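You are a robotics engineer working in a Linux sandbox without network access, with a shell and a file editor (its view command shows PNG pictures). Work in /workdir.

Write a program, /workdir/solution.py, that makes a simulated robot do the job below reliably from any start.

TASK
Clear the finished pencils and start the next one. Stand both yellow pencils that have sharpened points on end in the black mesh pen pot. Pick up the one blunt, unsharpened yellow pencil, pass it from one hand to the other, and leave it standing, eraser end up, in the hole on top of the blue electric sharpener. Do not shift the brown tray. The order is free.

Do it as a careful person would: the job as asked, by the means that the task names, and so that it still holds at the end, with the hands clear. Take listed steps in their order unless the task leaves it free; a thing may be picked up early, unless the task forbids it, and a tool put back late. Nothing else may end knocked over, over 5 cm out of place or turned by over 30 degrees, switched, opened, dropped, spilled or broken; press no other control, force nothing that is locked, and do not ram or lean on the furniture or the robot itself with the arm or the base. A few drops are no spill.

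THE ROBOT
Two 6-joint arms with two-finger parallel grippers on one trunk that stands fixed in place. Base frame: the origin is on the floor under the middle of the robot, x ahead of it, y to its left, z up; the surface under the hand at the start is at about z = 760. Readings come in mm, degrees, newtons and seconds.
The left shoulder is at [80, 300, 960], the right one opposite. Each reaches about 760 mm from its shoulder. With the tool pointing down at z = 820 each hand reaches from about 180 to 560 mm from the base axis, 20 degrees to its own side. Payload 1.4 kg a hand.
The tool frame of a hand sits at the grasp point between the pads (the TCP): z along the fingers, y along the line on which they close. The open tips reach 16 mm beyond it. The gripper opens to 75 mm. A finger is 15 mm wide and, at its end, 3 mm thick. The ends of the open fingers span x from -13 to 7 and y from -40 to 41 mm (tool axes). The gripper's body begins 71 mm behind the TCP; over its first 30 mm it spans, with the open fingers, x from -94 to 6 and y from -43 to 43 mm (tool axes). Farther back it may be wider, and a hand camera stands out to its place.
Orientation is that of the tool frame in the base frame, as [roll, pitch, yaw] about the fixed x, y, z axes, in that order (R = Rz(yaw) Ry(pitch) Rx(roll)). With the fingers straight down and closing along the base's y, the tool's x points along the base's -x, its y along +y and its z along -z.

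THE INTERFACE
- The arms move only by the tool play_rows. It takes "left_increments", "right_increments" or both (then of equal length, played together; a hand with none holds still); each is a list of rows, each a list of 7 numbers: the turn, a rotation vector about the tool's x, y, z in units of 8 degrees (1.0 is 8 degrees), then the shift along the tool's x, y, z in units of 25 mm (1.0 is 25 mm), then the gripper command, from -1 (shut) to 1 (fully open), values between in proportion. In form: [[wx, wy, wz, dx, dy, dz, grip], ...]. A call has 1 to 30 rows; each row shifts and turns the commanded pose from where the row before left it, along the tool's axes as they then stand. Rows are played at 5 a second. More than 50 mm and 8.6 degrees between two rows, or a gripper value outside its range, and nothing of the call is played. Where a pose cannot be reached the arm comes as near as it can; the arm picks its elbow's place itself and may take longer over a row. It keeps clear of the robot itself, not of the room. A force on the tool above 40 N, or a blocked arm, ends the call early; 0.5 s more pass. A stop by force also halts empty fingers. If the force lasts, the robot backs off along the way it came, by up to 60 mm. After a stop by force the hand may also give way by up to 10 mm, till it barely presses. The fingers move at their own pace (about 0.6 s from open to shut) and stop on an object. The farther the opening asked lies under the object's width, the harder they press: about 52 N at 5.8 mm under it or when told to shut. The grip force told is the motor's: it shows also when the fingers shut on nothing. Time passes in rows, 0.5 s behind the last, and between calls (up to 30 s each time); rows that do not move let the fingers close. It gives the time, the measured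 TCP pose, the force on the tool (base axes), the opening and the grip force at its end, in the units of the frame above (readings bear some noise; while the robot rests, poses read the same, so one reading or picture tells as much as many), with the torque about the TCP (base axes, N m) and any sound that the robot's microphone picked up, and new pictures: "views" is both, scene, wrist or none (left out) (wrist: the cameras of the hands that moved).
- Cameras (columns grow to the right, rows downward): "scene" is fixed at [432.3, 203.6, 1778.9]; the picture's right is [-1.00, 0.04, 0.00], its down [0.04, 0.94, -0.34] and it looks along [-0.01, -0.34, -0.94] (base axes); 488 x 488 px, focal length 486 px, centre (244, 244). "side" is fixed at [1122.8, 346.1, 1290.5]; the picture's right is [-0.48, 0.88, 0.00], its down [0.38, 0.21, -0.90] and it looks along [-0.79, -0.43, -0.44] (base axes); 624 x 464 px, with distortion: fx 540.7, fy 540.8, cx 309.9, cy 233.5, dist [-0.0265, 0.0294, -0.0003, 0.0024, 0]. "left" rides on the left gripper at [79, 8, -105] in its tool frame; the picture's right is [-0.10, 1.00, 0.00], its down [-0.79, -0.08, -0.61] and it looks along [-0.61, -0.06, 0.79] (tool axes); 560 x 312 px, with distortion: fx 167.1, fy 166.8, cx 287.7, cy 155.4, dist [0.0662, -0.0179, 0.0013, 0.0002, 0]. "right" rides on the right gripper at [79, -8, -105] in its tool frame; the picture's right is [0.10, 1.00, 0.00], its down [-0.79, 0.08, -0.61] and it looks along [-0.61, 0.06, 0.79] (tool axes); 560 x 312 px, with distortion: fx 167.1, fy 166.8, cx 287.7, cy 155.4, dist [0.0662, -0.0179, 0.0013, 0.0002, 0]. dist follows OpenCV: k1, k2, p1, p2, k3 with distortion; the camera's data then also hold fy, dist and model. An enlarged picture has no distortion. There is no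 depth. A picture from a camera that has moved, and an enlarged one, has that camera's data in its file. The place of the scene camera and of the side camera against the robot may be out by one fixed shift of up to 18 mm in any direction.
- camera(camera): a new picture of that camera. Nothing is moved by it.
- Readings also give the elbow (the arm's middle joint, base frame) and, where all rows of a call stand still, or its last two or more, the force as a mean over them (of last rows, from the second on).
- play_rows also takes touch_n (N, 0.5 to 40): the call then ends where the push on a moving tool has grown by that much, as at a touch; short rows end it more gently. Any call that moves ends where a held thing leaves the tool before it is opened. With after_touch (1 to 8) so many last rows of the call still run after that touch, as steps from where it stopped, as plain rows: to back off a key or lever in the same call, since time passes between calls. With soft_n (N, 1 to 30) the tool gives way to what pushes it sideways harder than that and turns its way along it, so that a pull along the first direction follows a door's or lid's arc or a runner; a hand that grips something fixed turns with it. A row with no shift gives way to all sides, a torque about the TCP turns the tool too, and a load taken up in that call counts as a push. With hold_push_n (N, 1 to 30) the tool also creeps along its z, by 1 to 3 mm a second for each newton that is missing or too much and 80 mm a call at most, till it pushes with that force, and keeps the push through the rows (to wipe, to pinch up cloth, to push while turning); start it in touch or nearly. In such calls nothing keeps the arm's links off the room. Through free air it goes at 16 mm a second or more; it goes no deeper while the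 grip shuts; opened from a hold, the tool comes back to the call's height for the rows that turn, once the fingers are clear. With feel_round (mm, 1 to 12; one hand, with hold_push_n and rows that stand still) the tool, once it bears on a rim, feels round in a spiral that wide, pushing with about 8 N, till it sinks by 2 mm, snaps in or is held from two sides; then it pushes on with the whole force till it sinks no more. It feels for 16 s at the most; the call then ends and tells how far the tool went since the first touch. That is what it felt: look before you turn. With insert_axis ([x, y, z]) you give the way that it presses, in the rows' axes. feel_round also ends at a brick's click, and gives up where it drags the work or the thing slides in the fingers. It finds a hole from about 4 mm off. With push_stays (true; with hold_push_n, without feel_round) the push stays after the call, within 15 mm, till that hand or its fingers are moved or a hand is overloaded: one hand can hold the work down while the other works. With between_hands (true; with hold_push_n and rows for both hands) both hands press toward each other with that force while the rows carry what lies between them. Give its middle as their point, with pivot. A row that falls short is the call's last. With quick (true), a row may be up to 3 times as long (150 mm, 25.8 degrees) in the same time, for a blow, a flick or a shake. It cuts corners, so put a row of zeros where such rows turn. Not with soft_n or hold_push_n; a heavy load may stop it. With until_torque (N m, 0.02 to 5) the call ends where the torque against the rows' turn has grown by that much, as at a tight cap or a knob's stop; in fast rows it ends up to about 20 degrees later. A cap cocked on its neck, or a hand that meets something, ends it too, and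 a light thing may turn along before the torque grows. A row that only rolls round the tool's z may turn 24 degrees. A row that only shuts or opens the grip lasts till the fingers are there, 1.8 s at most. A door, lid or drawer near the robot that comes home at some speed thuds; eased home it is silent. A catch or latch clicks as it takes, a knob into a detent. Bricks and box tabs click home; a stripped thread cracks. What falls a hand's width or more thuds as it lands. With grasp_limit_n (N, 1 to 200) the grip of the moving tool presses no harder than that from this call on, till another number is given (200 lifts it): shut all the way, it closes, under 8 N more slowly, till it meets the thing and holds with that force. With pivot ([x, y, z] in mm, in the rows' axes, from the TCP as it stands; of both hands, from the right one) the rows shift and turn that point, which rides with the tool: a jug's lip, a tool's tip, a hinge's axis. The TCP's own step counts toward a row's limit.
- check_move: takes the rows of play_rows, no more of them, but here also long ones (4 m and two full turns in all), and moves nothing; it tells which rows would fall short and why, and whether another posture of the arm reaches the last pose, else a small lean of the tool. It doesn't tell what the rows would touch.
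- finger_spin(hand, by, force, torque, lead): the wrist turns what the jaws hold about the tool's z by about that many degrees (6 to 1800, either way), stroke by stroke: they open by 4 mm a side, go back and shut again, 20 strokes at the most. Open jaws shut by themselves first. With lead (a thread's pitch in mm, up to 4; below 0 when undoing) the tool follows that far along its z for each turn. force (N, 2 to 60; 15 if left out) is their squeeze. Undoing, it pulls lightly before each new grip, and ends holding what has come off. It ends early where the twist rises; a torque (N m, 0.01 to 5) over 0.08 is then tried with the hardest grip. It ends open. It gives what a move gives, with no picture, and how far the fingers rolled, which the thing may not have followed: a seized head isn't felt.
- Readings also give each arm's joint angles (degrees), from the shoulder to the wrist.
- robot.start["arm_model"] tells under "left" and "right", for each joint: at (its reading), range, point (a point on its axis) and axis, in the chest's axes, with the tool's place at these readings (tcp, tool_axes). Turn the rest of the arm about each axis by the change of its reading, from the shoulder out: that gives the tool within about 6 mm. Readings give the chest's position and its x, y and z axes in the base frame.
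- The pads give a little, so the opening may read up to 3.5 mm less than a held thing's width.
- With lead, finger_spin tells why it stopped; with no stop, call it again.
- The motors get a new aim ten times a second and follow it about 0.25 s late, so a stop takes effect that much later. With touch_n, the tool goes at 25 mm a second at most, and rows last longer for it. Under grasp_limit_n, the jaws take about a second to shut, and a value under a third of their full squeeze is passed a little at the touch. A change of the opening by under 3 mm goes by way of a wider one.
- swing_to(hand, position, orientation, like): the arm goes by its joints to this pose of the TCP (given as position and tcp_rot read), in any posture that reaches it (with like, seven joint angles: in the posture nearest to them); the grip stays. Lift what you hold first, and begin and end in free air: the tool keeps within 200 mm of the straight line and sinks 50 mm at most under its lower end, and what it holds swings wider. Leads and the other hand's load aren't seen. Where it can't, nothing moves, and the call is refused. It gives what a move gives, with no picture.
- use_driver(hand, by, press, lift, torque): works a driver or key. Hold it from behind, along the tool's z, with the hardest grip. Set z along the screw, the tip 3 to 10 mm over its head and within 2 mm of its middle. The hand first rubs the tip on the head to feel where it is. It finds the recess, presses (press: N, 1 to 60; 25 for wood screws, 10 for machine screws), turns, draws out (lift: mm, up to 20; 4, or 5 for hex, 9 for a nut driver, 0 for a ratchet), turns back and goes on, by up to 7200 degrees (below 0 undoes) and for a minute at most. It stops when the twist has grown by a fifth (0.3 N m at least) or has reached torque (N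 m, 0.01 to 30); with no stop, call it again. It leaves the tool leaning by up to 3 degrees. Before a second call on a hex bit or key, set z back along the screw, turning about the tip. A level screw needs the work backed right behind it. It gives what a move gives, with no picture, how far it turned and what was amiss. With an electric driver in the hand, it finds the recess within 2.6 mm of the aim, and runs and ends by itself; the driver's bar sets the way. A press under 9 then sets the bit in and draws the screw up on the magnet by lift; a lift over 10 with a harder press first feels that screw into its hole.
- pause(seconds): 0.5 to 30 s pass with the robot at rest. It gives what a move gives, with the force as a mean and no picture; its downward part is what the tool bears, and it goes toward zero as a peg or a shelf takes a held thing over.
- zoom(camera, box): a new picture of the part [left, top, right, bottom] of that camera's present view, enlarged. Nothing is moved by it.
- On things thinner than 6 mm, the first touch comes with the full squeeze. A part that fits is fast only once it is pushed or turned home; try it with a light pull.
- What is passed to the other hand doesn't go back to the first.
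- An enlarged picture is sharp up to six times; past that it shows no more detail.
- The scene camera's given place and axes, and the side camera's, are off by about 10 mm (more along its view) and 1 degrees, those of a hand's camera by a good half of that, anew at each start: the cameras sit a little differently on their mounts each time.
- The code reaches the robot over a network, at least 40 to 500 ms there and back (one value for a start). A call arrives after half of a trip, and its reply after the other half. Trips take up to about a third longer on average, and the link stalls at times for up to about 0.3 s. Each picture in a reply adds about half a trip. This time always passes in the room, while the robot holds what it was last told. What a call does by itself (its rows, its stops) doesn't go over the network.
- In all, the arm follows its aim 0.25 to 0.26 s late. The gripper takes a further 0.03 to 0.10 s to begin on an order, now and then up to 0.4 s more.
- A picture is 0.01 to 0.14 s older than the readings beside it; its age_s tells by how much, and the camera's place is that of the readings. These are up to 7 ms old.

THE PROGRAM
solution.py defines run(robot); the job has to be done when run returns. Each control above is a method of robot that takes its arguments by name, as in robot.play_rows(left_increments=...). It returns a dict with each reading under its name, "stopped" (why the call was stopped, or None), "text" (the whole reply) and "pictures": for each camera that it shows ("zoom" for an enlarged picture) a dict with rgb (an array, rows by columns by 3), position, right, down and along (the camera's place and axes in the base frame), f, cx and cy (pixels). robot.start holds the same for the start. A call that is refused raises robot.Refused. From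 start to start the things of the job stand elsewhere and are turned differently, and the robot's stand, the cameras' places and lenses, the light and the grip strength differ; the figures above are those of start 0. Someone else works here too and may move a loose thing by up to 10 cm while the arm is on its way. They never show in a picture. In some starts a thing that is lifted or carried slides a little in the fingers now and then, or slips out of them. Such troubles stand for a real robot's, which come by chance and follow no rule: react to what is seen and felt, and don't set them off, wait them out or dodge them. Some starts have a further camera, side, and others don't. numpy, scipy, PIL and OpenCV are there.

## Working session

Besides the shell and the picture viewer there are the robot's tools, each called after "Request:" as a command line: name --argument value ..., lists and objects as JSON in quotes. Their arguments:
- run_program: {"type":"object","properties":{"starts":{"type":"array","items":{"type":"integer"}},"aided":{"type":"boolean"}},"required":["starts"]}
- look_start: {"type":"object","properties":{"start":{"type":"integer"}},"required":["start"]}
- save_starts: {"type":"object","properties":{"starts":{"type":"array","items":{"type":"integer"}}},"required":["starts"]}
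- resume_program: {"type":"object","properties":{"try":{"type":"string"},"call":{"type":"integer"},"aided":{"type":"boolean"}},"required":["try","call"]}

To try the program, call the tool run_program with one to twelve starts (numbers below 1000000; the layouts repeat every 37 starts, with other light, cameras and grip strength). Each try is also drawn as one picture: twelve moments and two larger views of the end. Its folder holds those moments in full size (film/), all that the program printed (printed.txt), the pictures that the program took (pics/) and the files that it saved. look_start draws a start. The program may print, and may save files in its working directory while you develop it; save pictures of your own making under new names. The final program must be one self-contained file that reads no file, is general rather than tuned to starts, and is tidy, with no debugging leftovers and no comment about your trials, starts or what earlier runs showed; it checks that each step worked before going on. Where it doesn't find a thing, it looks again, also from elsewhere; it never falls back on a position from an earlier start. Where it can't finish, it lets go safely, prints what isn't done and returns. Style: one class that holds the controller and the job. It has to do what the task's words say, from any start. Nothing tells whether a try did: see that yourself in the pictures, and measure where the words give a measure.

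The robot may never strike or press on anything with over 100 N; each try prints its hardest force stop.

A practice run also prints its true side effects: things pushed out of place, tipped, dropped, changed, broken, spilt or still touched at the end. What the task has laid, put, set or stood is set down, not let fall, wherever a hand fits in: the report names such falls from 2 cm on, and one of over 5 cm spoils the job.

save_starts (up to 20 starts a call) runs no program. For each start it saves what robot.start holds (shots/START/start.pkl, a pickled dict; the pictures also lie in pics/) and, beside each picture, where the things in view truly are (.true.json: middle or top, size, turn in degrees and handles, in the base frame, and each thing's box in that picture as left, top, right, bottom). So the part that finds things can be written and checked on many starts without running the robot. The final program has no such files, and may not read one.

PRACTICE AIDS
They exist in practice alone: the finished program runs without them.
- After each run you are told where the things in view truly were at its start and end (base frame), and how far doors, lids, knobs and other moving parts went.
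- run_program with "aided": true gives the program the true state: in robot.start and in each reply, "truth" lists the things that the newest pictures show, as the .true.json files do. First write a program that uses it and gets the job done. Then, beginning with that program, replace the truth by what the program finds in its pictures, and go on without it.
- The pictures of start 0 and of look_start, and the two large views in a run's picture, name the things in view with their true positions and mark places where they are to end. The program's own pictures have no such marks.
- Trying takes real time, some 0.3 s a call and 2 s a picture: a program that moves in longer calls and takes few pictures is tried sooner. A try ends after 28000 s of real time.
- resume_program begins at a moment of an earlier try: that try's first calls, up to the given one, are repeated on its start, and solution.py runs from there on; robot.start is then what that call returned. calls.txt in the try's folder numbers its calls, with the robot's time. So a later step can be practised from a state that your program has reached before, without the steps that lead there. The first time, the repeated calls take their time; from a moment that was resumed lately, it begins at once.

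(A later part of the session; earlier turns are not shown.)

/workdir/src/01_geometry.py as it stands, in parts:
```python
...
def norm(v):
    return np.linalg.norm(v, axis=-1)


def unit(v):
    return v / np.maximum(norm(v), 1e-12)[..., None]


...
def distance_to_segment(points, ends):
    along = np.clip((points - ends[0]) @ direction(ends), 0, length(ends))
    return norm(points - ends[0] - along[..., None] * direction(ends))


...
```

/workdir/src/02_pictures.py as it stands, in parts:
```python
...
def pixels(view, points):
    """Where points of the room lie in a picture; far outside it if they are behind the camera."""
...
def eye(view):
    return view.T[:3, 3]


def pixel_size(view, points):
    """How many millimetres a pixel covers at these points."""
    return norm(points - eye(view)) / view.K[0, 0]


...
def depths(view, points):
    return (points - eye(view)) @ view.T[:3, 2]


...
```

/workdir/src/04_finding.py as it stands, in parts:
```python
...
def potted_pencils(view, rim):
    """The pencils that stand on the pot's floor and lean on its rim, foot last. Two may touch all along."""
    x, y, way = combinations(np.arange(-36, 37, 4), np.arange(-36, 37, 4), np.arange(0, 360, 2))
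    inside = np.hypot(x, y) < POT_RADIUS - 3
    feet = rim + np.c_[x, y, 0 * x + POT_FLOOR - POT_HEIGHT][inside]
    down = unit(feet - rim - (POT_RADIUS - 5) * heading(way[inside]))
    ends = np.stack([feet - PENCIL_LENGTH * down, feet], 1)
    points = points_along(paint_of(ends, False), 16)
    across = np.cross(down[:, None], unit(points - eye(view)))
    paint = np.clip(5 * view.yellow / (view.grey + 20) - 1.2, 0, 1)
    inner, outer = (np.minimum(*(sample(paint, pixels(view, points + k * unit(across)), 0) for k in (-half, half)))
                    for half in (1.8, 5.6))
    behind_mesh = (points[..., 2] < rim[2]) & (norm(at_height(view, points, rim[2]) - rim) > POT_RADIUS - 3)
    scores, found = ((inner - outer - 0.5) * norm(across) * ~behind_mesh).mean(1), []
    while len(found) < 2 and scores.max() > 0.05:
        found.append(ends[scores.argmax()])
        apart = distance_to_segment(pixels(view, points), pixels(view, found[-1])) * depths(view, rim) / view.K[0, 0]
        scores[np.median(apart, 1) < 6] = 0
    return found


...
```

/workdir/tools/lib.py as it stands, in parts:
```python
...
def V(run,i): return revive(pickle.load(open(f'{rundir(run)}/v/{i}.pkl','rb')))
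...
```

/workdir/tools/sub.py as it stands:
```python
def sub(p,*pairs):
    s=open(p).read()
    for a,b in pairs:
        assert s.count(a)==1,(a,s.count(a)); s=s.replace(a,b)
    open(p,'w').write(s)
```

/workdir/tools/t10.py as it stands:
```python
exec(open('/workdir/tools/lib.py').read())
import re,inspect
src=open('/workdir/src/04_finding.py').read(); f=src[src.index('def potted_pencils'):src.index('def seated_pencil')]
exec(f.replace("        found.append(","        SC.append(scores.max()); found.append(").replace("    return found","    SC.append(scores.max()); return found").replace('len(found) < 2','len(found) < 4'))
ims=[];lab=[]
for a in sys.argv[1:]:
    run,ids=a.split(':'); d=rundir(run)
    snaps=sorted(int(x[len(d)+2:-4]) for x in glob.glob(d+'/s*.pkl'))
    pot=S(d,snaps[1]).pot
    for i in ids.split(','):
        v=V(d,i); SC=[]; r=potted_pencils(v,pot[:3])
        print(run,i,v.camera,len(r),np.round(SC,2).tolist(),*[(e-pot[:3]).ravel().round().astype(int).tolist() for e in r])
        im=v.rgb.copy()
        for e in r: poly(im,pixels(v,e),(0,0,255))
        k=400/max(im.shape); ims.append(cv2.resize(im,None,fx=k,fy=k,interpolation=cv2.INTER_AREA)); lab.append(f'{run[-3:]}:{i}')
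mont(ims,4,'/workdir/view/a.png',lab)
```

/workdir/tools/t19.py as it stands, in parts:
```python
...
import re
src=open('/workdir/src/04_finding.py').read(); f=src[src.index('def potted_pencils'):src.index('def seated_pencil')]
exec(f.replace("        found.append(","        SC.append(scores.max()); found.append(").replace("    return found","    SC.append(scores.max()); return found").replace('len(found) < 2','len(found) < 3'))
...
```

View /workdir/view/a.png

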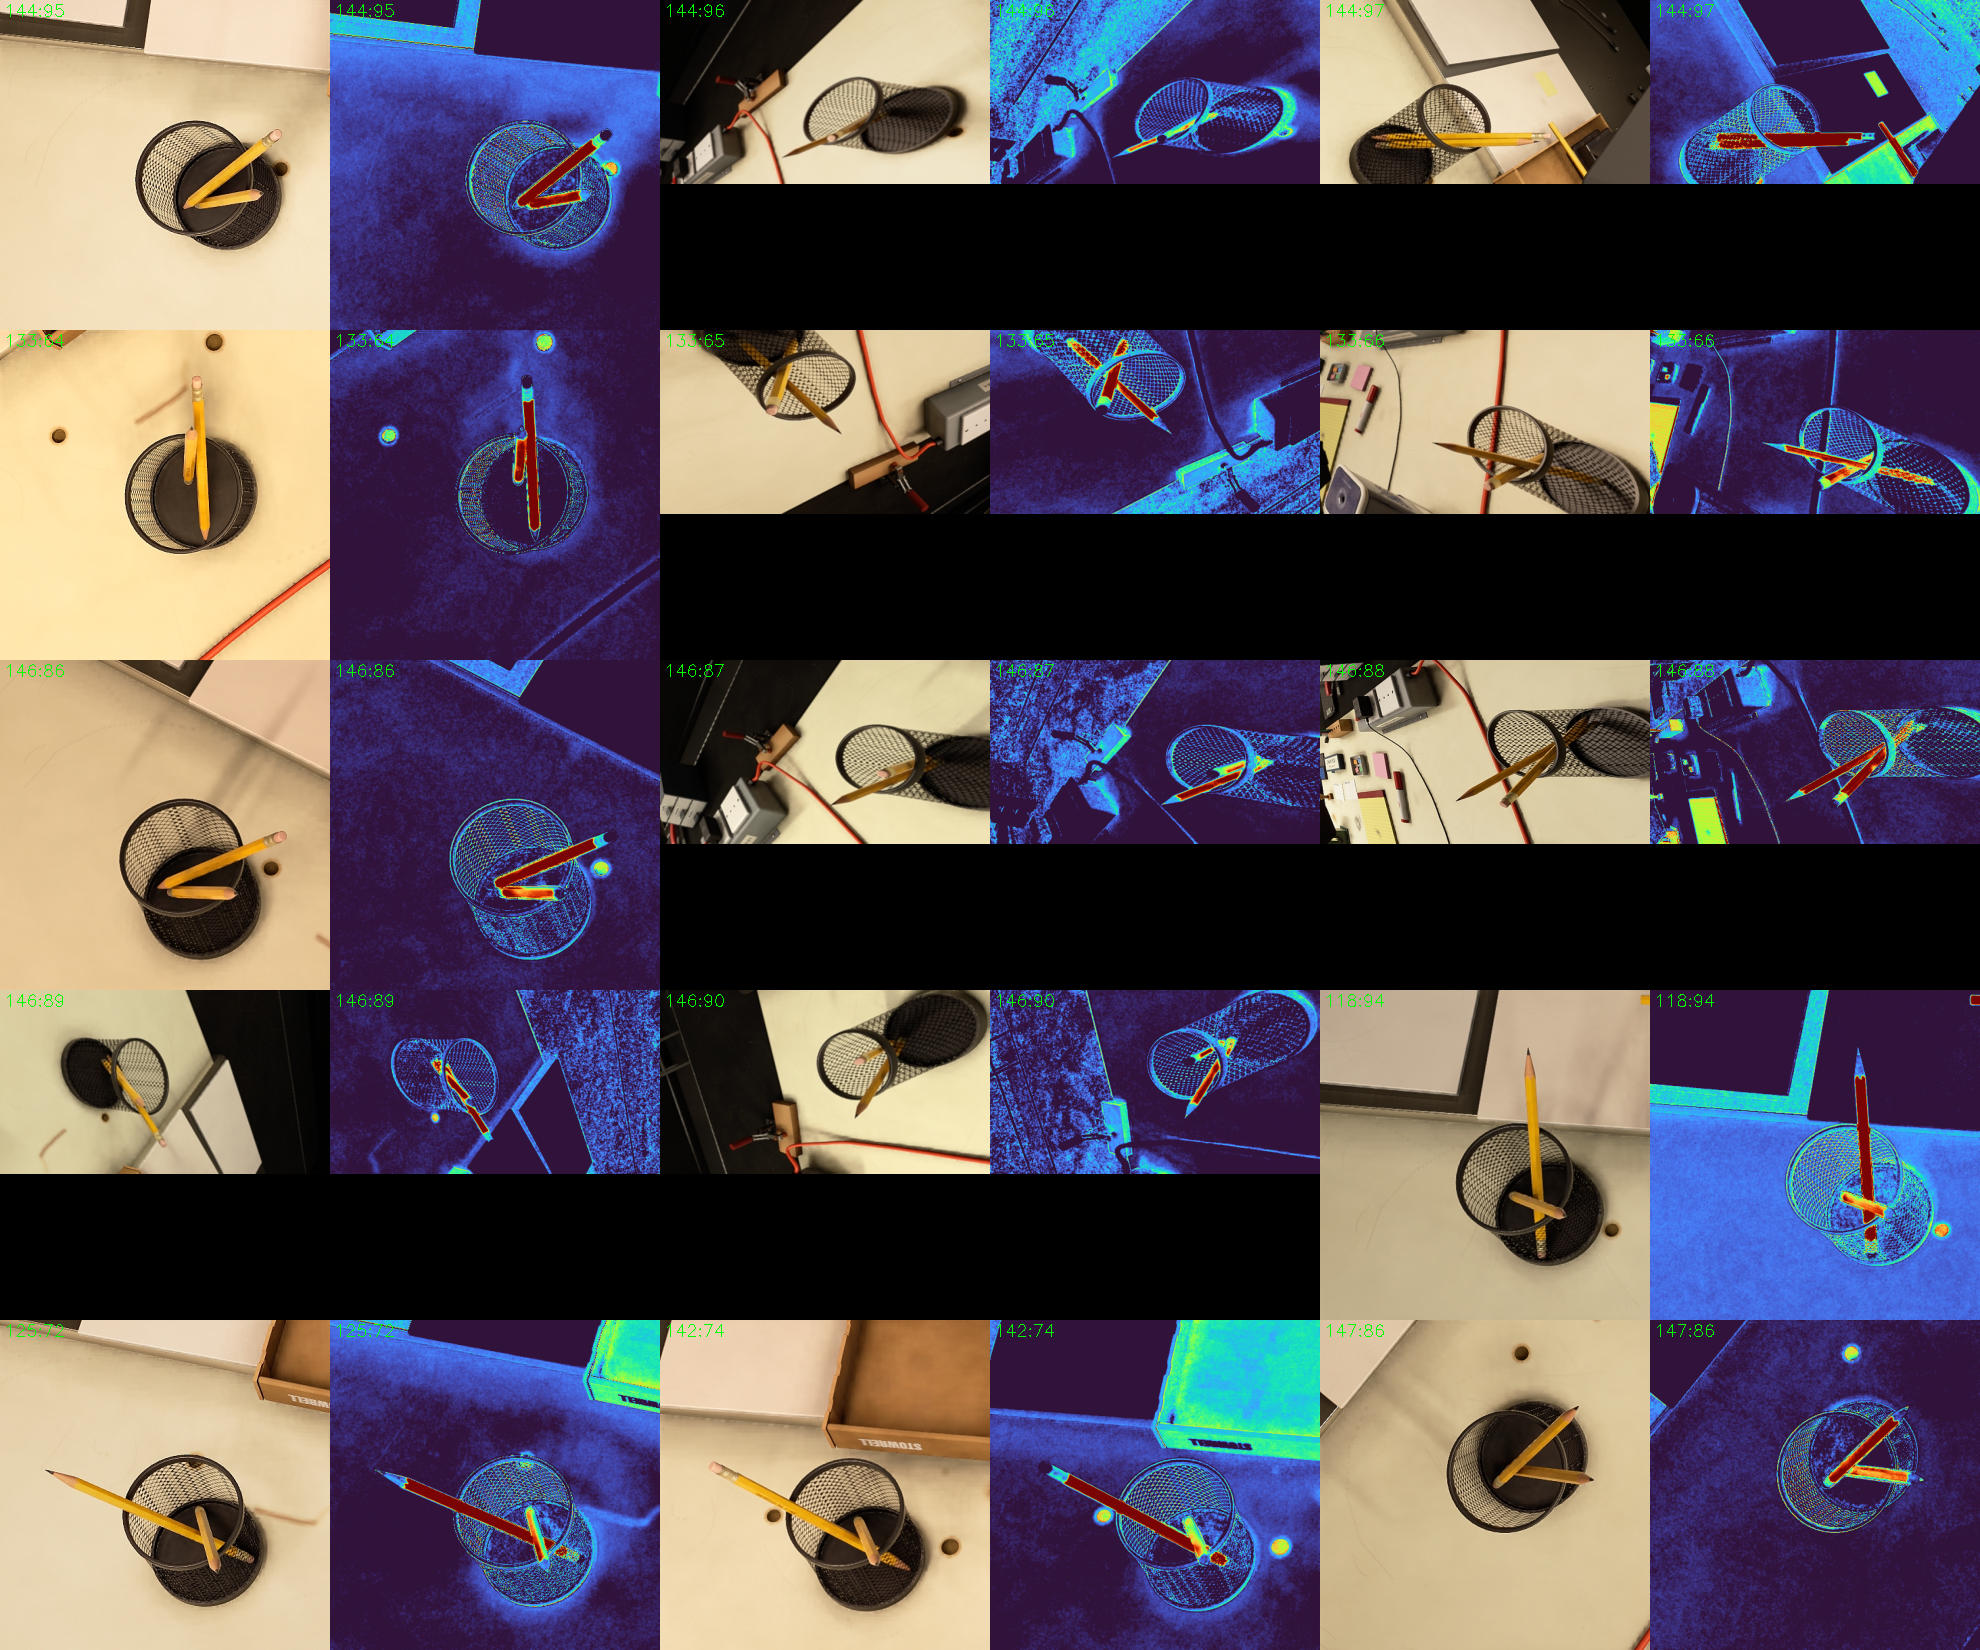

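```bash
cd /workdir && sed -i 's|paint = np.clip(5 \* view.yellow / (view.grey + 20) - 1.2, 0, 1)|paint = np.clip(8 * view.yellow / (view.grey + 20) - 1, 0, 1)|' src/04_finding.py && export OMP_NUM_THREADS=1; (python3 tools/t19.py 020 015 > /tmp/a.txt &  python3 tools/t19.py 016 019 > /tmp/b.txt; wait); cat /tmp/a.txt /tmp/b.txt
```

```text
015_start113 40s:0>0(-0.00) 58s:1>1(0.33 0.00) 81s:2>2(0.33 0.33 0.01)
015_start114 40s:0>0(-0.00) 68s:1>1(0.33 0.00) 81s:2>2(0.33 0.17 0.02)
015_start115 40s:0>0(-0.00) 57s:1>1(0.22 0.00) 81s:2>2(0.22 0.21 0.00)
015_start116 40s:0>0(-0.00) 57s:1>1(0.25 0.00) 70s:2>2(0.25 0.21 0.00)
015_start117 40s:0>0(-0.00) 57s:1>1(0.31 0.00) 71s:2>2(0.31 0.17 0.00)
015_start118 40s:0>0(-0.00) 57s:1>1(0.08 0.00) 58r:1>1(0.16 0.03) 68s:1>1(0.08 0.00) 69r:1>1(0.16 0.03) 76s:1>1(0.08 0.00) 77r:1>1(0.15 0.03) 94s:2>1!(0.27 0.03) 95r:2>3!(0.24 0.09 0.06 0.02) 96l:2>2(0.32 0.13 0.01) 102s:2>2(0.27 0.05 0.03) 103r:2>2(0.24 0.09 0.02) 104l:2>2(0.31 0.13 0.01) 125s:2>2(0.27 0.05 0.03) 126r:2>2(0.24 0.09 0.03) 127l:2>2(0.30 0.14 0.01)
015_start144 40s:0>0(-0.00) 70s:1>1(0.17 0.00) 95s:2>2(0.18 0.09 0.01) 96r:2>0!(-0.01) 97l:2>3!(0.27 0.17 0.10 0.09) 114s:2>2(0.18 0.08 0.00) 115r:2>0!(-0.01) 116l:2>3!(0.27 0.17 0.09 0.09)
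015_start148 40s:0>0(-0.00) 57s:1>1(0.34 0.01) 80s:2>2(0.35 0.34 0.03)
020_start131 40s:0>0(-0.00) 59s:1>1(0.34 0.00) 88s:2>2(0.32 0.32 0.03)
020_start145 40s:0>0(-0.00) 59s:1>1(0.34 0.00) 75s:2>2(0.34 0.20 0.02)
020_start146 40s:0>0(-0.00) 59s:1>1(0.20 0.00) 86s:1>2!(0.20 0.08 0.01) 87l:1>1(0.12 0.02) 88r:1>2!(0.32 0.16 0.04) 89l:1>2!(0.16 0.06 0.01) 90l:1>1(0.11 0.01) 113s:1>2!(0.20 0.08 0.01) 114l:1>1(0.13 0.05) 115r:1>3!(0.32 0.16 0.09 0.04) 116l:1>2!(0.15 0.06 0.01) 117l:1>1(0.11 0.00) 169s:1>2!(0.20 0.08 0.01) 170l:1>2!(0.15 0.07 0.00) 171r:1>3!(0.32 0.16 0.10 0.05) 172l:1>2!(0.17 0.07 0.02) 173l:1>1(0.11 0.02) 212s:1>2!(0.20 0.08 0.02) 213l:1>2!(0.15 0.06 0.00) 214r:1>2!(0.29 0.15 0.04) 215l:1>2!(0.18 0.06 0.01) 216l:1>1(0.11 0.01) 262s:1>2!(0.20 0.08 0.02) 263l:1>1(0.14 0.03) 264r:1>3!(0.31 0.16 0.10 0.05) 265l:1>2!(0.16 0.05 0.02) 266l:1>1(0.11 0.01)
020_start147 40s:0>0(-0.00) 59s:1>1(0.16 0.00) 86s:2>2(0.16 0.09 0.00) 87l:2>3!(0.26 0.11 0.06 0.02) 106s:2>2(0.16 0.09 0.00) 107l:2>2(0.26 0.11 0.05)
020_start149 40s:0>0(-0.00) 60s:1>1(0.23 0.00) 87s:2>2(0.24 0.15 0.00)
020_start150 40s:0>0(-0.00) 60s:1>1(0.34 0.00) 87s:2>2(0.34 0.32 0.01)
016_start119 40s:0>0(-0.00) 72s:1>1(0.34 0.00) 96s:2>2(0.34 0.34 0.03)
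016_start120 40s:0>0(-0.00) 68s:1>1(0.32 0.00) 91s:2>2(0.30 0.27 0.01)
016_start121 40s:0>0(-0.00) 57s:1>1(0.35 0.02) 70s:2>2(0.35 0.34 0.03)
016_start122 40s:0>0(-0.00) 68s:1>1(0.35 0.00) 91s:2>2(0.35 0.35 0.04)
016_start123 40s:0>0(-0.00) 57s:1>1(0.26 0.00) 70s:2>2(0.31 0.23 0.01)
016_start124 40s:0>0(-0.00) 58s:1>1(0.35 0.00) 71s:2>2(0.35 0.35 0.03)
016_start125 40s:0>0(-0.00) 57s:1>1(0.33 0.00) 72s:2>1!(0.28 0.01) 73l:2>2(0.31 0.23 0.03) 92s:2>1!(0.29 0.01) 93l:2>2(0.34 0.22 0.02)
016_start126 40s:0>0(-0.00) 57s:1>1(0.21 0.00) 80s:2>2(0.21 0.20 0.00)
016_start127 40s:0>0(-0.00) 57s:1>1(0.24 0.00) 70s:2>2(0.24 0.23 0.00)
016_start128 40s:0>0(-0.00) 57s:1>1(0.31 0.00) 80s:2>2(0.29 0.29 0.00)
016_start129 40s:0>0(-0.00) 57s:1>1(0.34 0.00) 72s:2>2(0.34 0.19 0.00)
016_start130 40s:0>0(-0.00) 68s:1>1(0.33 0.00) 91s:2>2(0.32 0.32 0.03)
019_start132 40s:0>0(-0.00) 70s:1>1(0.25 0.00) 83s:2>2(0.25 0.18 0.00)
019_start133 40s:0>0(-0.00) 51s:1>1(0.27 0.00) 64s:2>2(0.24 0.06 0.00) 65r:2>2(0.13 0.07 0.04) 66r:2>1!(0.13 0.02) 67l:2>3!(0.25 0.18 0.08 0.06) 84s:2>1!(0.25 0.02) 85r:2>2(0.13 0.07 0.05) 86r:2>1!(0.14 0.00) 87l:2>3!(0.24 0.20 0.09 0.08)
019_start134 40s:0>0(-0.00) 59s:1>1(0.20 0.00) 74s:2>2(0.32 0.20 0.00)
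019_start135 40s:0>0(-0.00) 59s:1>1(0.33 0.00) 77s:2>2(0.32 0.17 0.00)
019_start136 40s:0>0(-0.00) 57s:1>1(0.34 0.01) 80s:2>2(0.33 0.30 0.04)
019_start137 40s:0>0(-0.00) 57s:1>1(0.32 0.00) 81s:2>2(0.29 0.27 0.02)
019_start138 40s:0>0(-0.00) 57s:1>1(0.35 0.00) 102s:2>2(0.34 0.33 0.02)
019_start139 40s:0>0(-0.00) 57s:1>1(0.32 0.00) 74s:2>2(0.33 0.32 0.03)
019_start140 40s:0>0(-0.00) 72s:1>1(0.23 0.00) 91s:2>2(0.24 0.22 0.00)
019_start141 40s:0>0(-0.00) 70s:1>1(0.32 0.00) 95s:2>2(0.32 0.19 0.00)
019_start142 40s:0>0(-0.00) 57s:1>1(0.33 0.03) 74s:2>1!(0.31 0.00) 75l:2>2(0.36 0.25 0.01) 95s:2>1!(0.31 0.00) 96r:2>2(0.31 0.22 0.00) 106s:2>1!(0.31 0.00) 107r:2>2(0.31 0.22 0.00) 120s:2>1!(0.31 0.00) 121r:2>2(0.31 0.24 0.00) 131s:2>1!(0.31 0.00) 132l:2>2(0.33 0.25 0.04)
019_start143 40s:0>0(-0.00) 57s:1>1(0.34 0.00) 70s:2>2(0.33 0.17 0.00)
```

```bash
cd /workdir && cat > /tmp/e.py <<'EOF'
exec(open('/workdir/tools/sub.py').read())
sub('/workdir/src/04_finding.py',
("""    scores, found = ((inner - outer - 0.5) * norm(across) * ~behind_mesh).mean(1), []
    while len(found) < 2 and scores.max() > 0.05:
        found.append(ends[scores.argmax()])
        apart = distance_to_segment(pixels(view, points), pixels(view, found[-1])) * depths(view, rim) / view.K[0, 0]
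        scores[np.median(apart, 1) < 6] = 0
""","""    gains, found = (inner - outer - 0.5) * norm(across) * ~behind_mesh, []
    while len(found) < 2 and (scores := gains.mean(1)).max() > 0.05:
        found.append(ends[scores.argmax()])
        gains[distance_to_segment(pixels(view, points), pixels(view, found[-1])) * pixel_size(view, points) < 5] = 0
"""))
EOF
python3 /tmp/e.py; export OMP_NUM_THREADS=1; (python3 tools/t19.py 020 015 > /tmp/a.txt &  python3 tools/t19.py 016 019 > /tmp/b.txt; wait); cat /tmp/a.txt /tmp/b.txt
```

```text
015_start113 40s:0>0(-0.00) 58s:1>1(0.33 0.00) 81s:2>2(0.33 0.33 0.00)
015_start114 40s:0>0(-0.00) 68s:1>1(0.33 0.00) 81s:2>2(0.33 0.17 0.01)
015_start115 40s:0>0(-0.00) 57s:1>1(0.22 0.00) 81s:2>2(0.22 0.21 0.00)
015_start116 40s:0>0(-0.00) 57s:1>1(0.25 0.00) 70s:2>2(0.25 0.18 0.00)
015_start117 40s:0>0(-0.00) 57s:1>1(0.31 0.00) 71s:2>2(0.31 0.11 0.00)
015_start118 40s:0>0(-0.00) 57s:1>1(0.08 0.00) 58r:1>1(0.16 0.02) 68s:1>1(0.08 0.00) 69r:1>1(0.16 0.02) 76s:1>1(0.08 0.00) 77r:1>1(0.15 0.02) 94s:2>1!(0.27 0.02) 95r:2>3!(0.24 0.09 0.09 0.09) 96l:2>2(0.32 0.13 0.02) 102s:2>1!(0.27 0.02) 103r:2>2(0.24 0.09 0.02) 104l:2>2(0.31 0.13 0.02) 125s:2>1!(0.27 0.02) 126r:2>2(0.24 0.09 0.02) 127l:2>2(0.30 0.14 0.02)
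015_start144 40s:0>0(-0.00) 70s:1>1(0.17 0.00) 95s:2>2(0.18 0.09 0.00) 96r:2>0!(-0.01) 97l:2>2(0.27 0.21 0.00) 114s:2>2(0.18 0.08 0.00) 115r:2>0!(-0.01) 116l:2>2(0.27 0.23 0.00)
015_start148 40s:0>0(-0.00) 57s:1>1(0.34 0.00) 80s:2>2(0.35 0.34 0.00)
020_start131 40s:0>0(-0.00) 59s:1>1(0.34 0.00) 88s:2>2(0.32 0.32 0.00)
020_start145 40s:0>0(-0.00) 59s:1>1(0.34 0.00) 75s:2>2(0.34 0.17 0.00)
020_start146 40s:0>0(-0.00) 59s:1>1(0.20 0.00) 86s:1>2!(0.20 0.08 0.00) 87l:1>1(0.12 0.02) 88r:1>3!(0.32 0.16 0.06 0.06) 89l:1>1(0.16 0.04) 90l:1>1(0.11 0.01) 113s:1>2!(0.20 0.08 0.00) 114l:1>1(0.13 0.02) 115r:1>3!(0.32 0.16 0.07 0.07) 116l:1>1(0.15 0.05) 117l:1>1(0.11 0.00) 169s:1>2!(0.20 0.08 0.00) 170l:1>1(0.15 0.01) 171r:1>3!(0.32 0.16 0.07 0.07) 172l:1>2!(0.17 0.06 0.00) 173l:1>1(0.11 0.02) 212s:1>2!(0.20 0.08 0.00) 213l:1>1(0.15 0.02) 214r:1>2!(0.29 0.15 0.04) 215l:1>2!(0.18 0.05 0.01) 216l:1>1(0.11 0.01) 262s:1>2!(0.20 0.08 0.00) 263l:1>1(0.14 0.03) 264r:1>3!(0.31 0.16 0.07 0.07) 265l:1>2!(0.16 0.05 0.00) 266l:1>1(0.11 0.01)
020_start147 40s:0>0(-0.00) 59s:1>1(0.16 0.00) 86s:2>2(0.16 0.09 0.00) 87l:2>3!(0.26 0.09 0.07 0.07) 106s:2>2(0.16 0.09 0.00) 107l:2>3!(0.26 0.11 0.08 0.08)
020_start149 40s:0>0(-0.00) 60s:1>1(0.23 0.00) 87s:2>2(0.24 0.15 0.00)
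020_start150 40s:0>0(-0.00) 60s:1>1(0.34 0.00) 87s:2>2(0.34 0.32 0.00)
016_start119 40s:0>0(-0.00) 72s:1>1(0.34 0.00) 96s:2>2(0.34 0.34 0.00)
016_start120 40s:0>0(-0.00) 68s:1>1(0.32 0.00) 91s:2>2(0.30 0.29 0.00)
016_start121 40s:0>0(-0.00) 57s:1>1(0.35 0.00) 70s:2>2(0.35 0.34 0.02)
016_start122 40s:0>0(-0.00) 68s:1>1(0.35 0.00) 91s:2>2(0.35 0.35 0.01)
016_start123 40s:0>0(-0.00) 57s:1>1(0.26 0.00) 70s:2>2(0.31 0.23 0.00)
016_start124 40s:0>0(-0.00) 58s:1>1(0.35 0.00) 71s:2>2(0.35 0.35 0.00)
016_start125 40s:0>0(-0.00) 57s:1>1(0.33 0.00) 72s:2>1!(0.28 0.02) 73l:2>2(0.31 0.23 0.02) 92s:2>1!(0.29 0.02) 93l:2>2(0.34 0.22 0.03)
016_start126 40s:0>0(-0.00) 57s:1>1(0.21 0.00) 80s:2>2(0.21 0.20 0.00)
016_start127 40s:0>0(-0.00) 57s:1>1(0.24 0.00) 70s:2>2(0.24 0.19 0.00)
016_start128 40s:0>0(-0.00) 57s:1>1(0.31 0.00) 80s:2>2(0.29 0.29 0.00)
016_start129 40s:0>0(-0.00) 57s:1>1(0.34 0.00) 72s:2>2(0.34 0.15 0.00)
016_start130 40s:0>0(-0.00) 68s:1>1(0.33 0.00) 91s:2>2(0.32 0.32 0.02)
019_start132 40s:0>0(-0.00) 70s:1>1(0.25 0.00) 83s:2>2(0.25 0.10 0.00)
019_start133 40s:0>0(-0.00) 51s:1>1(0.27 0.00) 64s:2>2(0.24 0.07 0.00) 65r:2>1!(0.13 0.04) 66r:2>1!(0.13 0.02) 67l:2>2(0.25 0.15 0.01) 84s:2>2(0.25 0.09 0.00) 85r:2>2(0.13 0.06 0.00) 86r:2>1!(0.14 0.02) 87l:2>2(0.24 0.15 0.02)
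019_start134 40s:0>0(-0.00) 59s:1>1(0.20 0.00) 74s:2>2(0.32 0.13 0.00)
019_start135 40s:0>0(-0.00) 59s:1>1(0.33 0.00) 77s:2>2(0.32 0.08 0.00)
019_start136 40s:0>0(-0.00) 57s:1>1(0.34 0.00) 80s:2>2(0.33 0.30 0.00)
019_start137 40s:0>0(-0.00) 57s:1>1(0.32 0.00) 81s:2>2(0.29 0.27 0.00)
019_start138 40s:0>0(-0.00) 57s:1>1(0.35 0.00) 102s:2>2(0.34 0.33 0.01)
019_start139 40s:0>0(-0.00) 57s:1>1(0.32 0.00) 74s:2>2(0.33 0.32 0.00)
019_start140 40s:0>0(-0.00) 72s:1>1(0.23 0.00) 91s:2>2(0.24 0.19 0.00)
019_start141 40s:0>0(-0.00) 70s:1>1(0.32 0.00) 95s:2>2(0.32 0.12 0.00)
019_start142 40s:0>0(-0.00) 57s:1>1(0.33 0.00) 74s:2>1!(0.31 0.00) 75l:2>2(0.36 0.26 0.02) 95s:2>1!(0.31 0.00) 96r:2>2(0.31 0.23 0.00) 106s:2>1!(0.31 0.00) 107r:2>2(0.31 0.24 0.00) 120s:2>1!(0.31 0.00) 121r:2>2(0.31 0.25 0.00) 131s:2>1!(0.31 0.01) 132l:2>2(0.33 0.26 0.05)
019_start143 40s:0>0(-0.00) 57s:1>1(0.34 0.00) 70s:2>2(0.33 0.14 0.02)
```

```bash
cd /workdir && export OMP_NUM_THREADS=1; python3 tools/t10.py 015_start118:95 020_start146:88,115 020_start147:87,107; python3 - <<'EOF'
exec(open('/workdir/tools/lib.py').read())
v=V('020_start147',107); print(v.dist,v.K,v.rgb.shape,eye(v))
EOF
```

```text
015_start118 95 right 3 [0.24, 0.09, 0.07, 0.0] [-57, 59, 57, 32, -20, -91] [-24, -74, 67, -20, 32, -91] [-67, 43, 66, 32, 4, -91]
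020_start146 88 right 3 [0.31, 0.16, 0.05, 0.04] [-70, 43, 59, 32, -12, -91] [-72, -29, 67, 12, 36, -91] [-82, -1, 57, 36, 8, -91]
020_start146 115 right 3 [0.32, 0.16, 0.07, 0.03] [-71, 42, 59, 32, -12, -91] [-76, -20, 64, 20, 32, -91] [-82, -6, 58, 36, 0, -91]
020_start147 87 left 2 [0.26, 0.12, 0.03] [-34, 74, 64, 16, -24, -91] [-73, 26, 68, 32, 20, -91]
020_start147 107 left 4 [0.25, 0.11, 0.07, 0.06, 0.06] [-25, 78, 57, 8, -36, -91] [-72, 28, 68, 32, 20, -91] [-53, 42, 80, 28, 24, -91] [-38, 70, 69, 24, -12, -91]
[0. 0. 0. 0. 0.] [[ 395.     0.  -166.9]
 [   0.   395.   -43.4]
 [   0.     0.     1. ]] (312, 560, 3) [ 519.8 -161.2 1178.6]
```

View /workdir/view/a.png

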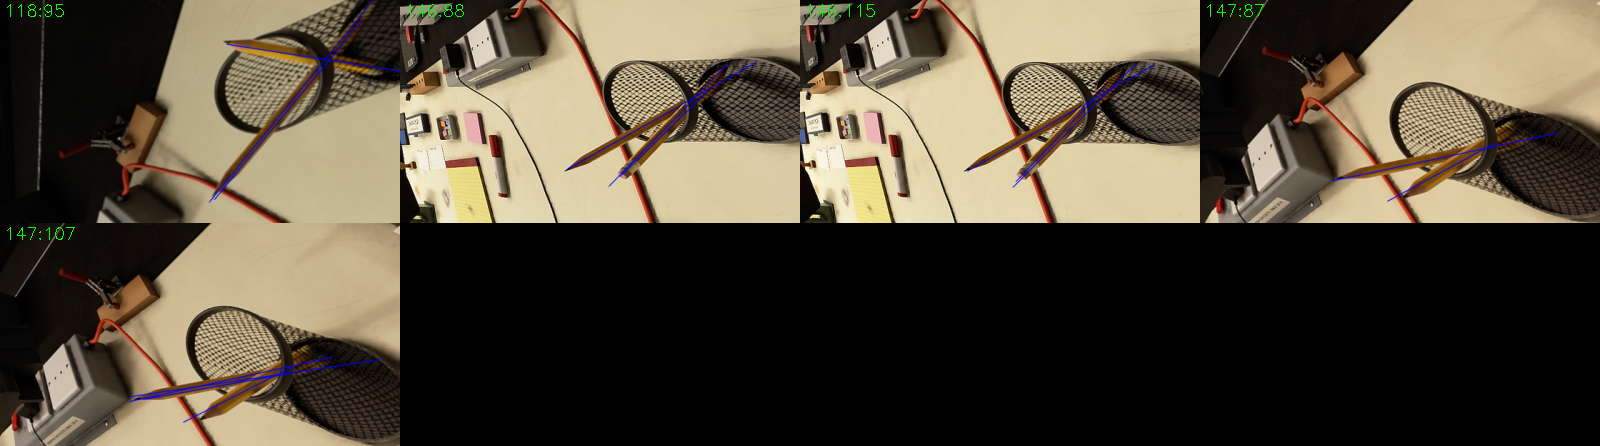

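```bash
cd /workdir && cat > /tmp/e.py <<'EOF'
exec(open('/workdir/tools/sub.py').read())
sub('/workdir/src/04_finding.py',
("""        gains[distance_to_segment(pixels(view, points), pixels(view, found[-1])) * pixel_size(view, points) < 5] = 0
""","""        gains[np.abs((points - eye(view)) @ unit(np.cross(*(found[-1] - eye(view))))) < 5] = 0
"""))
EOF
python3 /tmp/e.py; export OMP_NUM_THREADS=1; (python3 tools/t19.py 020 015 > /tmp/a.txt &  python3 tools/t19.py 016 019 > /tmp/b.txt; wait); cat /tmp/a.txt /tmp/b.txt | sed 's/40s:0>0(-0.00)//; s/ 0.00)/)/g'
```

```text
015_start113  58s:1>1(0.33) 81s:2>2(0.33 0.33)
015_start114  68s:1>1(0.33) 81s:2>2(0.33 0.17)
015_start115  57s:1>1(0.22) 81s:2>2(0.22 0.21)
015_start116  57s:1>1(0.25) 70s:2>2(0.25 0.18)
015_start117  57s:1>1(0.31) 71s:2>2(0.31 0.11)
015_start118  57s:1>1(0.08) 58r:1>1(0.16) 68s:1>1(0.08) 69r:1>1(0.16) 76s:1>1(0.08) 77r:1>1(0.15) 94s:2>1!(0.27 0.03) 95r:2>2(0.24 0.09) 96l:2>2(0.32 0.13 0.01) 102s:2>1!(0.27 0.02) 103r:2>2(0.24 0.09) 104l:2>2(0.31 0.13 0.01) 125s:2>1!(0.27 0.02) 126r:2>2(0.24 0.09) 127l:2>2(0.30 0.14 0.02)
015_start144  70s:1>1(0.17) 95s:2>2(0.18 0.09) 96r:2>0!(-0.01) 97l:2>2(0.27 0.22) 114s:2>2(0.18 0.08) 115r:2>0!(-0.01) 116l:2>2(0.27 0.20)
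015_start148  57s:1>1(0.34) 80s:2>2(0.35 0.34)
020_start131  59s:1>1(0.34) 88s:2>2(0.32 0.32)
020_start145  59s:1>1(0.34) 75s:2>2(0.34 0.17)
020_start146  59s:1>1(0.20) 86s:1>2!(0.20 0.08) 87l:1>1(0.12 0.01) 88r:1>2!(0.32 0.17) 89l:1>1(0.16 0.02) 90l:1>1(0.11 0.01) 113s:1>2!(0.20 0.08) 114l:1>1(0.13 0.01) 115r:1>2!(0.32 0.17) 116l:1>1(0.15 0.03) 117l:1>1(0.11) 169s:1>2!(0.20 0.08) 170l:1>1(0.15 0.04) 171r:1>2!(0.32 0.19 0.01) 172l:1>1(0.17 0.05) 173l:1>1(0.11 0.02) 212s:1>2!(0.20 0.08) 213l:1>1(0.15 0.04) 214r:1>2!(0.29 0.17) 215l:1>1(0.18 0.03) 216l:1>1(0.11 0.01) 262s:1>2!(0.20 0.08) 263l:1>2!(0.14 0.05) 264r:1>2!(0.31 0.18) 265l:1>1(0.16 0.04) 266l:1>1(0.11 0.01)
020_start147  59s:1>1(0.16) 86s:2>2(0.16 0.09) 87l:2>2(0.26 0.08) 106s:2>2(0.16 0.09) 107l:2>2(0.26 0.07 0.01)
020_start149  60s:1>1(0.23) 87s:2>2(0.24 0.15)
020_start150  60s:1>1(0.34) 87s:2>2(0.34 0.32)
016_start119  72s:1>1(0.34) 96s:2>2(0.34 0.34)
016_start120  68s:1>1(0.32) 91s:2>2(0.30 0.31)
016_start121  57s:1>1(0.35) 70s:2>2(0.35 0.34 0.01)
016_start122  68s:1>1(0.35) 91s:2>2(0.35 0.35)
016_start123  57s:1>1(0.26) 70s:2>2(0.31 0.23)
016_start124  58s:1>1(0.35) 71s:2>2(0.35 0.35)
016_start125  57s:1>1(0.33) 72s:2>1!(0.28 0.02) 73l:2>2(0.31 0.24 0.01) 92s:2>1!(0.29 0.02) 93l:2>2(0.34 0.22)
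016_start126  57s:1>1(0.21) 80s:2>2(0.21 0.20)
016_start127  57s:1>1(0.24) 70s:2>2(0.24 0.19)
016_start128  57s:1>1(0.31) 80s:2>2(0.29 0.29)
016_start129  57s:1>1(0.34) 72s:2>2(0.34 0.15)
016_start130  68s:1>1(0.33) 91s:2>2(0.32 0.32 0.02)
019_start132  70s:1>1(0.25) 83s:2>2(0.25 0.08)
019_start133  51s:1>1(0.27) 64s:2>2(0.24 0.07) 65r:2>1!(0.13 0.04) 66r:2>1!(0.13 0.04) 67l:2>2(0.25 0.13 0.03) 84s:2>2(0.25 0.09) 85r:2>1!(0.13 0.04) 86r:2>1!(0.14 0.03) 87l:2>2(0.24 0.13 0.02)
019_start134  59s:1>1(0.20) 74s:2>2(0.32 0.13)
019_start135  59s:1>1(0.33) 77s:2>2(0.32 0.08)
019_start136  57s:1>1(0.34) 80s:2>2(0.33 0.30)
019_start137  57s:1>1(0.32) 81s:2>2(0.29 0.27)
019_start138  57s:1>1(0.35) 102s:2>2(0.34 0.33 0.01)
019_start139  57s:1>1(0.32) 74s:2>2(0.33 0.32)
019_start140  72s:1>1(0.23) 91s:2>2(0.24 0.19)
019_start141  70s:1>1(0.32) 95s:2>2(0.32 0.13)
019_start142  57s:1>1(0.33) 74s:2>1!(0.31) 75l:2>2(0.36 0.26 0.01) 95s:2>1!(0.31) 96r:2>2(0.31 0.23) 106s:2>1!(0.31) 107r:2>2(0.31 0.24) 120s:2>1!(0.31) 121r:2>2(0.31 0.25) 131s:2>1!(0.31 0.01) 132l:2>2(0.33 0.25 0.01)
019_start143  57s:1>1(0.34) 70s:2>2(0.33 0.14)
```

```bash
cd /workdir && sed -i 's/(scores := gains.mean(1)).max() > 0.05/(scores := gains.mean(1)).max() > 0.04/' src/04_finding.py && cut -c1-200 runs/020_start149/log.txt | tail -22; cat tools/g.py; ls runs/020_start149/v/g*
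```

```text
[c221 p87 t369 r646] pick_up
   pick right at95.0 ang156.0 y[-0.  0.] dep2.4 roll -14.0 merit 6.0 [ 691. -236.  820.] 
   glide r True 10 miss [-2.   0.2 -2.6] 0.4deg F[3.7 1.1 1.6] lead -0.2
   shut r 6.3 51.9
[c237 p89 t397 r687] hand_over
   grip [90, 91] at95.0 ang156.0 y[-0.  0.] dep2.4 -> at113.7 ang160.8 y[ 0.6 -1.1] dep1.0
   grip [92, 93] at113.7 ang160.8 y[ 0.6 -1.1] dep1.0 -> at98.9 ang156.5 y[0.9 0.8] dep0.2
   grip [94, 95] at98.9 ang156.5 y[0.9 0.8] dep0.2 -> at99.6 ang155.6 y[1.2 1.5] dep-2.6
   grip [96, 97, 98] at99.6 ang155.6 y[1.2 1.5] dep-2.6 -> at95.1 ang156.0 y[0.9 1.4] dep0.8
   glide l True 12 miss [0.9 0.4 1. ] 0.2deg F[-3.   3.  -0.3] lead 1.8
   shut l 6.2 52.1
[c273 p98 t472 r871] put_in_sharpener
   grip [99, 100] at155.0 ang8.0 y[0. 0.] dep0.3 -> at158.9 ang8.3 y[ 0.1 -0.2] dep-0.3
   grip [101, 102] at158.9 ang8.3 y[ 0.1 -0.2] dep-0.3 -> at158.6 ang8.2 y[-0.8 -0.6] dep0.3
   glide l True 17 miss [ 0.6  1.1 -0.2] 0.3deg F[-0.6 -1.1  2. ] lead 2.5
   confirm 104 [-0.9 -0.1 -0.6]
[c308 p104 t535 r1008] look_round
   potted 110 [-73, -38, 56, 32, 20, -91] [-78, 6, 74, 16, 12, -91]
   seated 112 True
   pot [786.  -36.3 856.   41.5] shp [476.5 194.6 920.8  83.9] potted 2 lying
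Done.
[c322 p112 t570 r1057] misses [2.8 0.4 6.2 0.8]
exec(open('/workdir/tools/lib.py').read())
# g.py run viewid... : replay held_pencil and draw
def pdesc(g): return f"at{(g[:3,3]-PAD)@g[:3,0]:.1f} ang{np.degrees(np.arctan2(g[2,0],g[0,0])):.1f} y{apply(g,SHAFT)[:,1]} dep{(g[:3,3]-PAD)@g[:3,2]:.1f}"
def grips(run):
    return sorted([(pickle.load(open(f,'rb'))+(None,))[:5] for f in glob.glob(rundir(run)+'/v/g*.pkl')],key=lambda g:g[0])
def others(run,i):
    d=rundir(run); s=[s for s in (S(d,n) for n in sorted(int(x[len(d)+2:-4]) for x in glob.glob(d+'/s*.pkl'))) if s.pics<i][-1]
    return [p.ends for p in s.lying]+s.potted
def desc(tool,e): return pdesc(inverse(tool)@frame(direction(e),tool[:3,1],e[1]))
if __name__=='__main__':
    ims=[];lab=[]
    for a in sys.argv[1:]:
        run,i=a.split(':')
        for ids,tool,ends,blunt,oth in grips(run):
            if ids[-1]!=int(i): continue
            vs=[hiding(V(run,k),others(run,ids[0]) if oth is None else oth) for k in ids]; e=held_pencil(vs,tool,ends,blunt)
            print(a,desc(tool,ends),'->',None if e is None else desc(tool,e))
            if e is None: e=ends
            for v,k in zip(vs,ids):
                im=outlined(v); p=paint_of(e,blunt); poly(im,pixels(v,p+5*unit(np.cross(direction(p),p[0]-eye(v)))))
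                t=trace_paint(v,p,4.)
                if t:
                    print('   ',k,v.camera,((t[0]-p)@direction(p)).round(1),t[1])
                    for q,s in zip(*t): cv2.circle(im,tuple(pixels(v,q).astype(int)),4,(255,0,0) if s else (0,0,255),1)
                ims.append(cv2.resize(im,None,fx=.8,fy=.8,interpolation=cv2.INTER_AREA)); lab.append(f'{run[-3:]}:{k}')
    mont(ims,4,'/workdir/view/a.png',lab)
runs/020_start149/v/g114.pkl
runs/020_start149/v/g154.pkl
runs/020_start149/v/g204.pkl
runs/020_start149/v/g242.pkl
runs/020_start149/v/g247.pkl
runs/020_start149/v/g252.pkl
runs/020_start149/v/g257.pkl
runs/020_start149/v/g279.pkl
runs/020_start149/v/g286.pkl
```

```bash
cd /workdir && export OMP_NUM_THREADS=1; python3 tools/g.py 020_start149:91 020_start149:93 020_start149:95 020_start145:63 020_start131:63
```

```text
020_start149:91 at95.0 ang156.0 y[-0. -0.] dep-2.4 -> at113.7 ang160.8 y[ 0.6 -1.1] dep-1.0
    91 left [-21.  -0.] [True, True]
020_start149:93 at113.7 ang160.8 y[ 0.6 -1.1] dep-1.0 -> at98.9 ang156.5 y[0.8 0.8] dep-0.2
    92 scene [-1. -0.] [True, True]
    93 left [82.  1.] [False, True]
020_start149:95 at98.9 ang156.5 y[0.9 0.8] dep-0.2 -> at99.6 ang155.6 y[1.2 1.5] dep2.6
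    95 left [121.  -0.] [False, True]
020_start145:63 at135.0 ang148.0 y[-0. -0.] dep-3.1 -> at146.5 ang149.1 y[ 0.  -0.2] dep-6.2
    62 scene [52.5  0.5] [False, True]
020_start131:63 at135.0 ang156.0 y[-0.  0.] dep-2.4 -> at128.5 ang153.5 y[ 0.2 -1.8] dep-2.2
    62 scene [74.5  0.5] [False, True]
    63 left [88.5 -1.5] [False, True]
```

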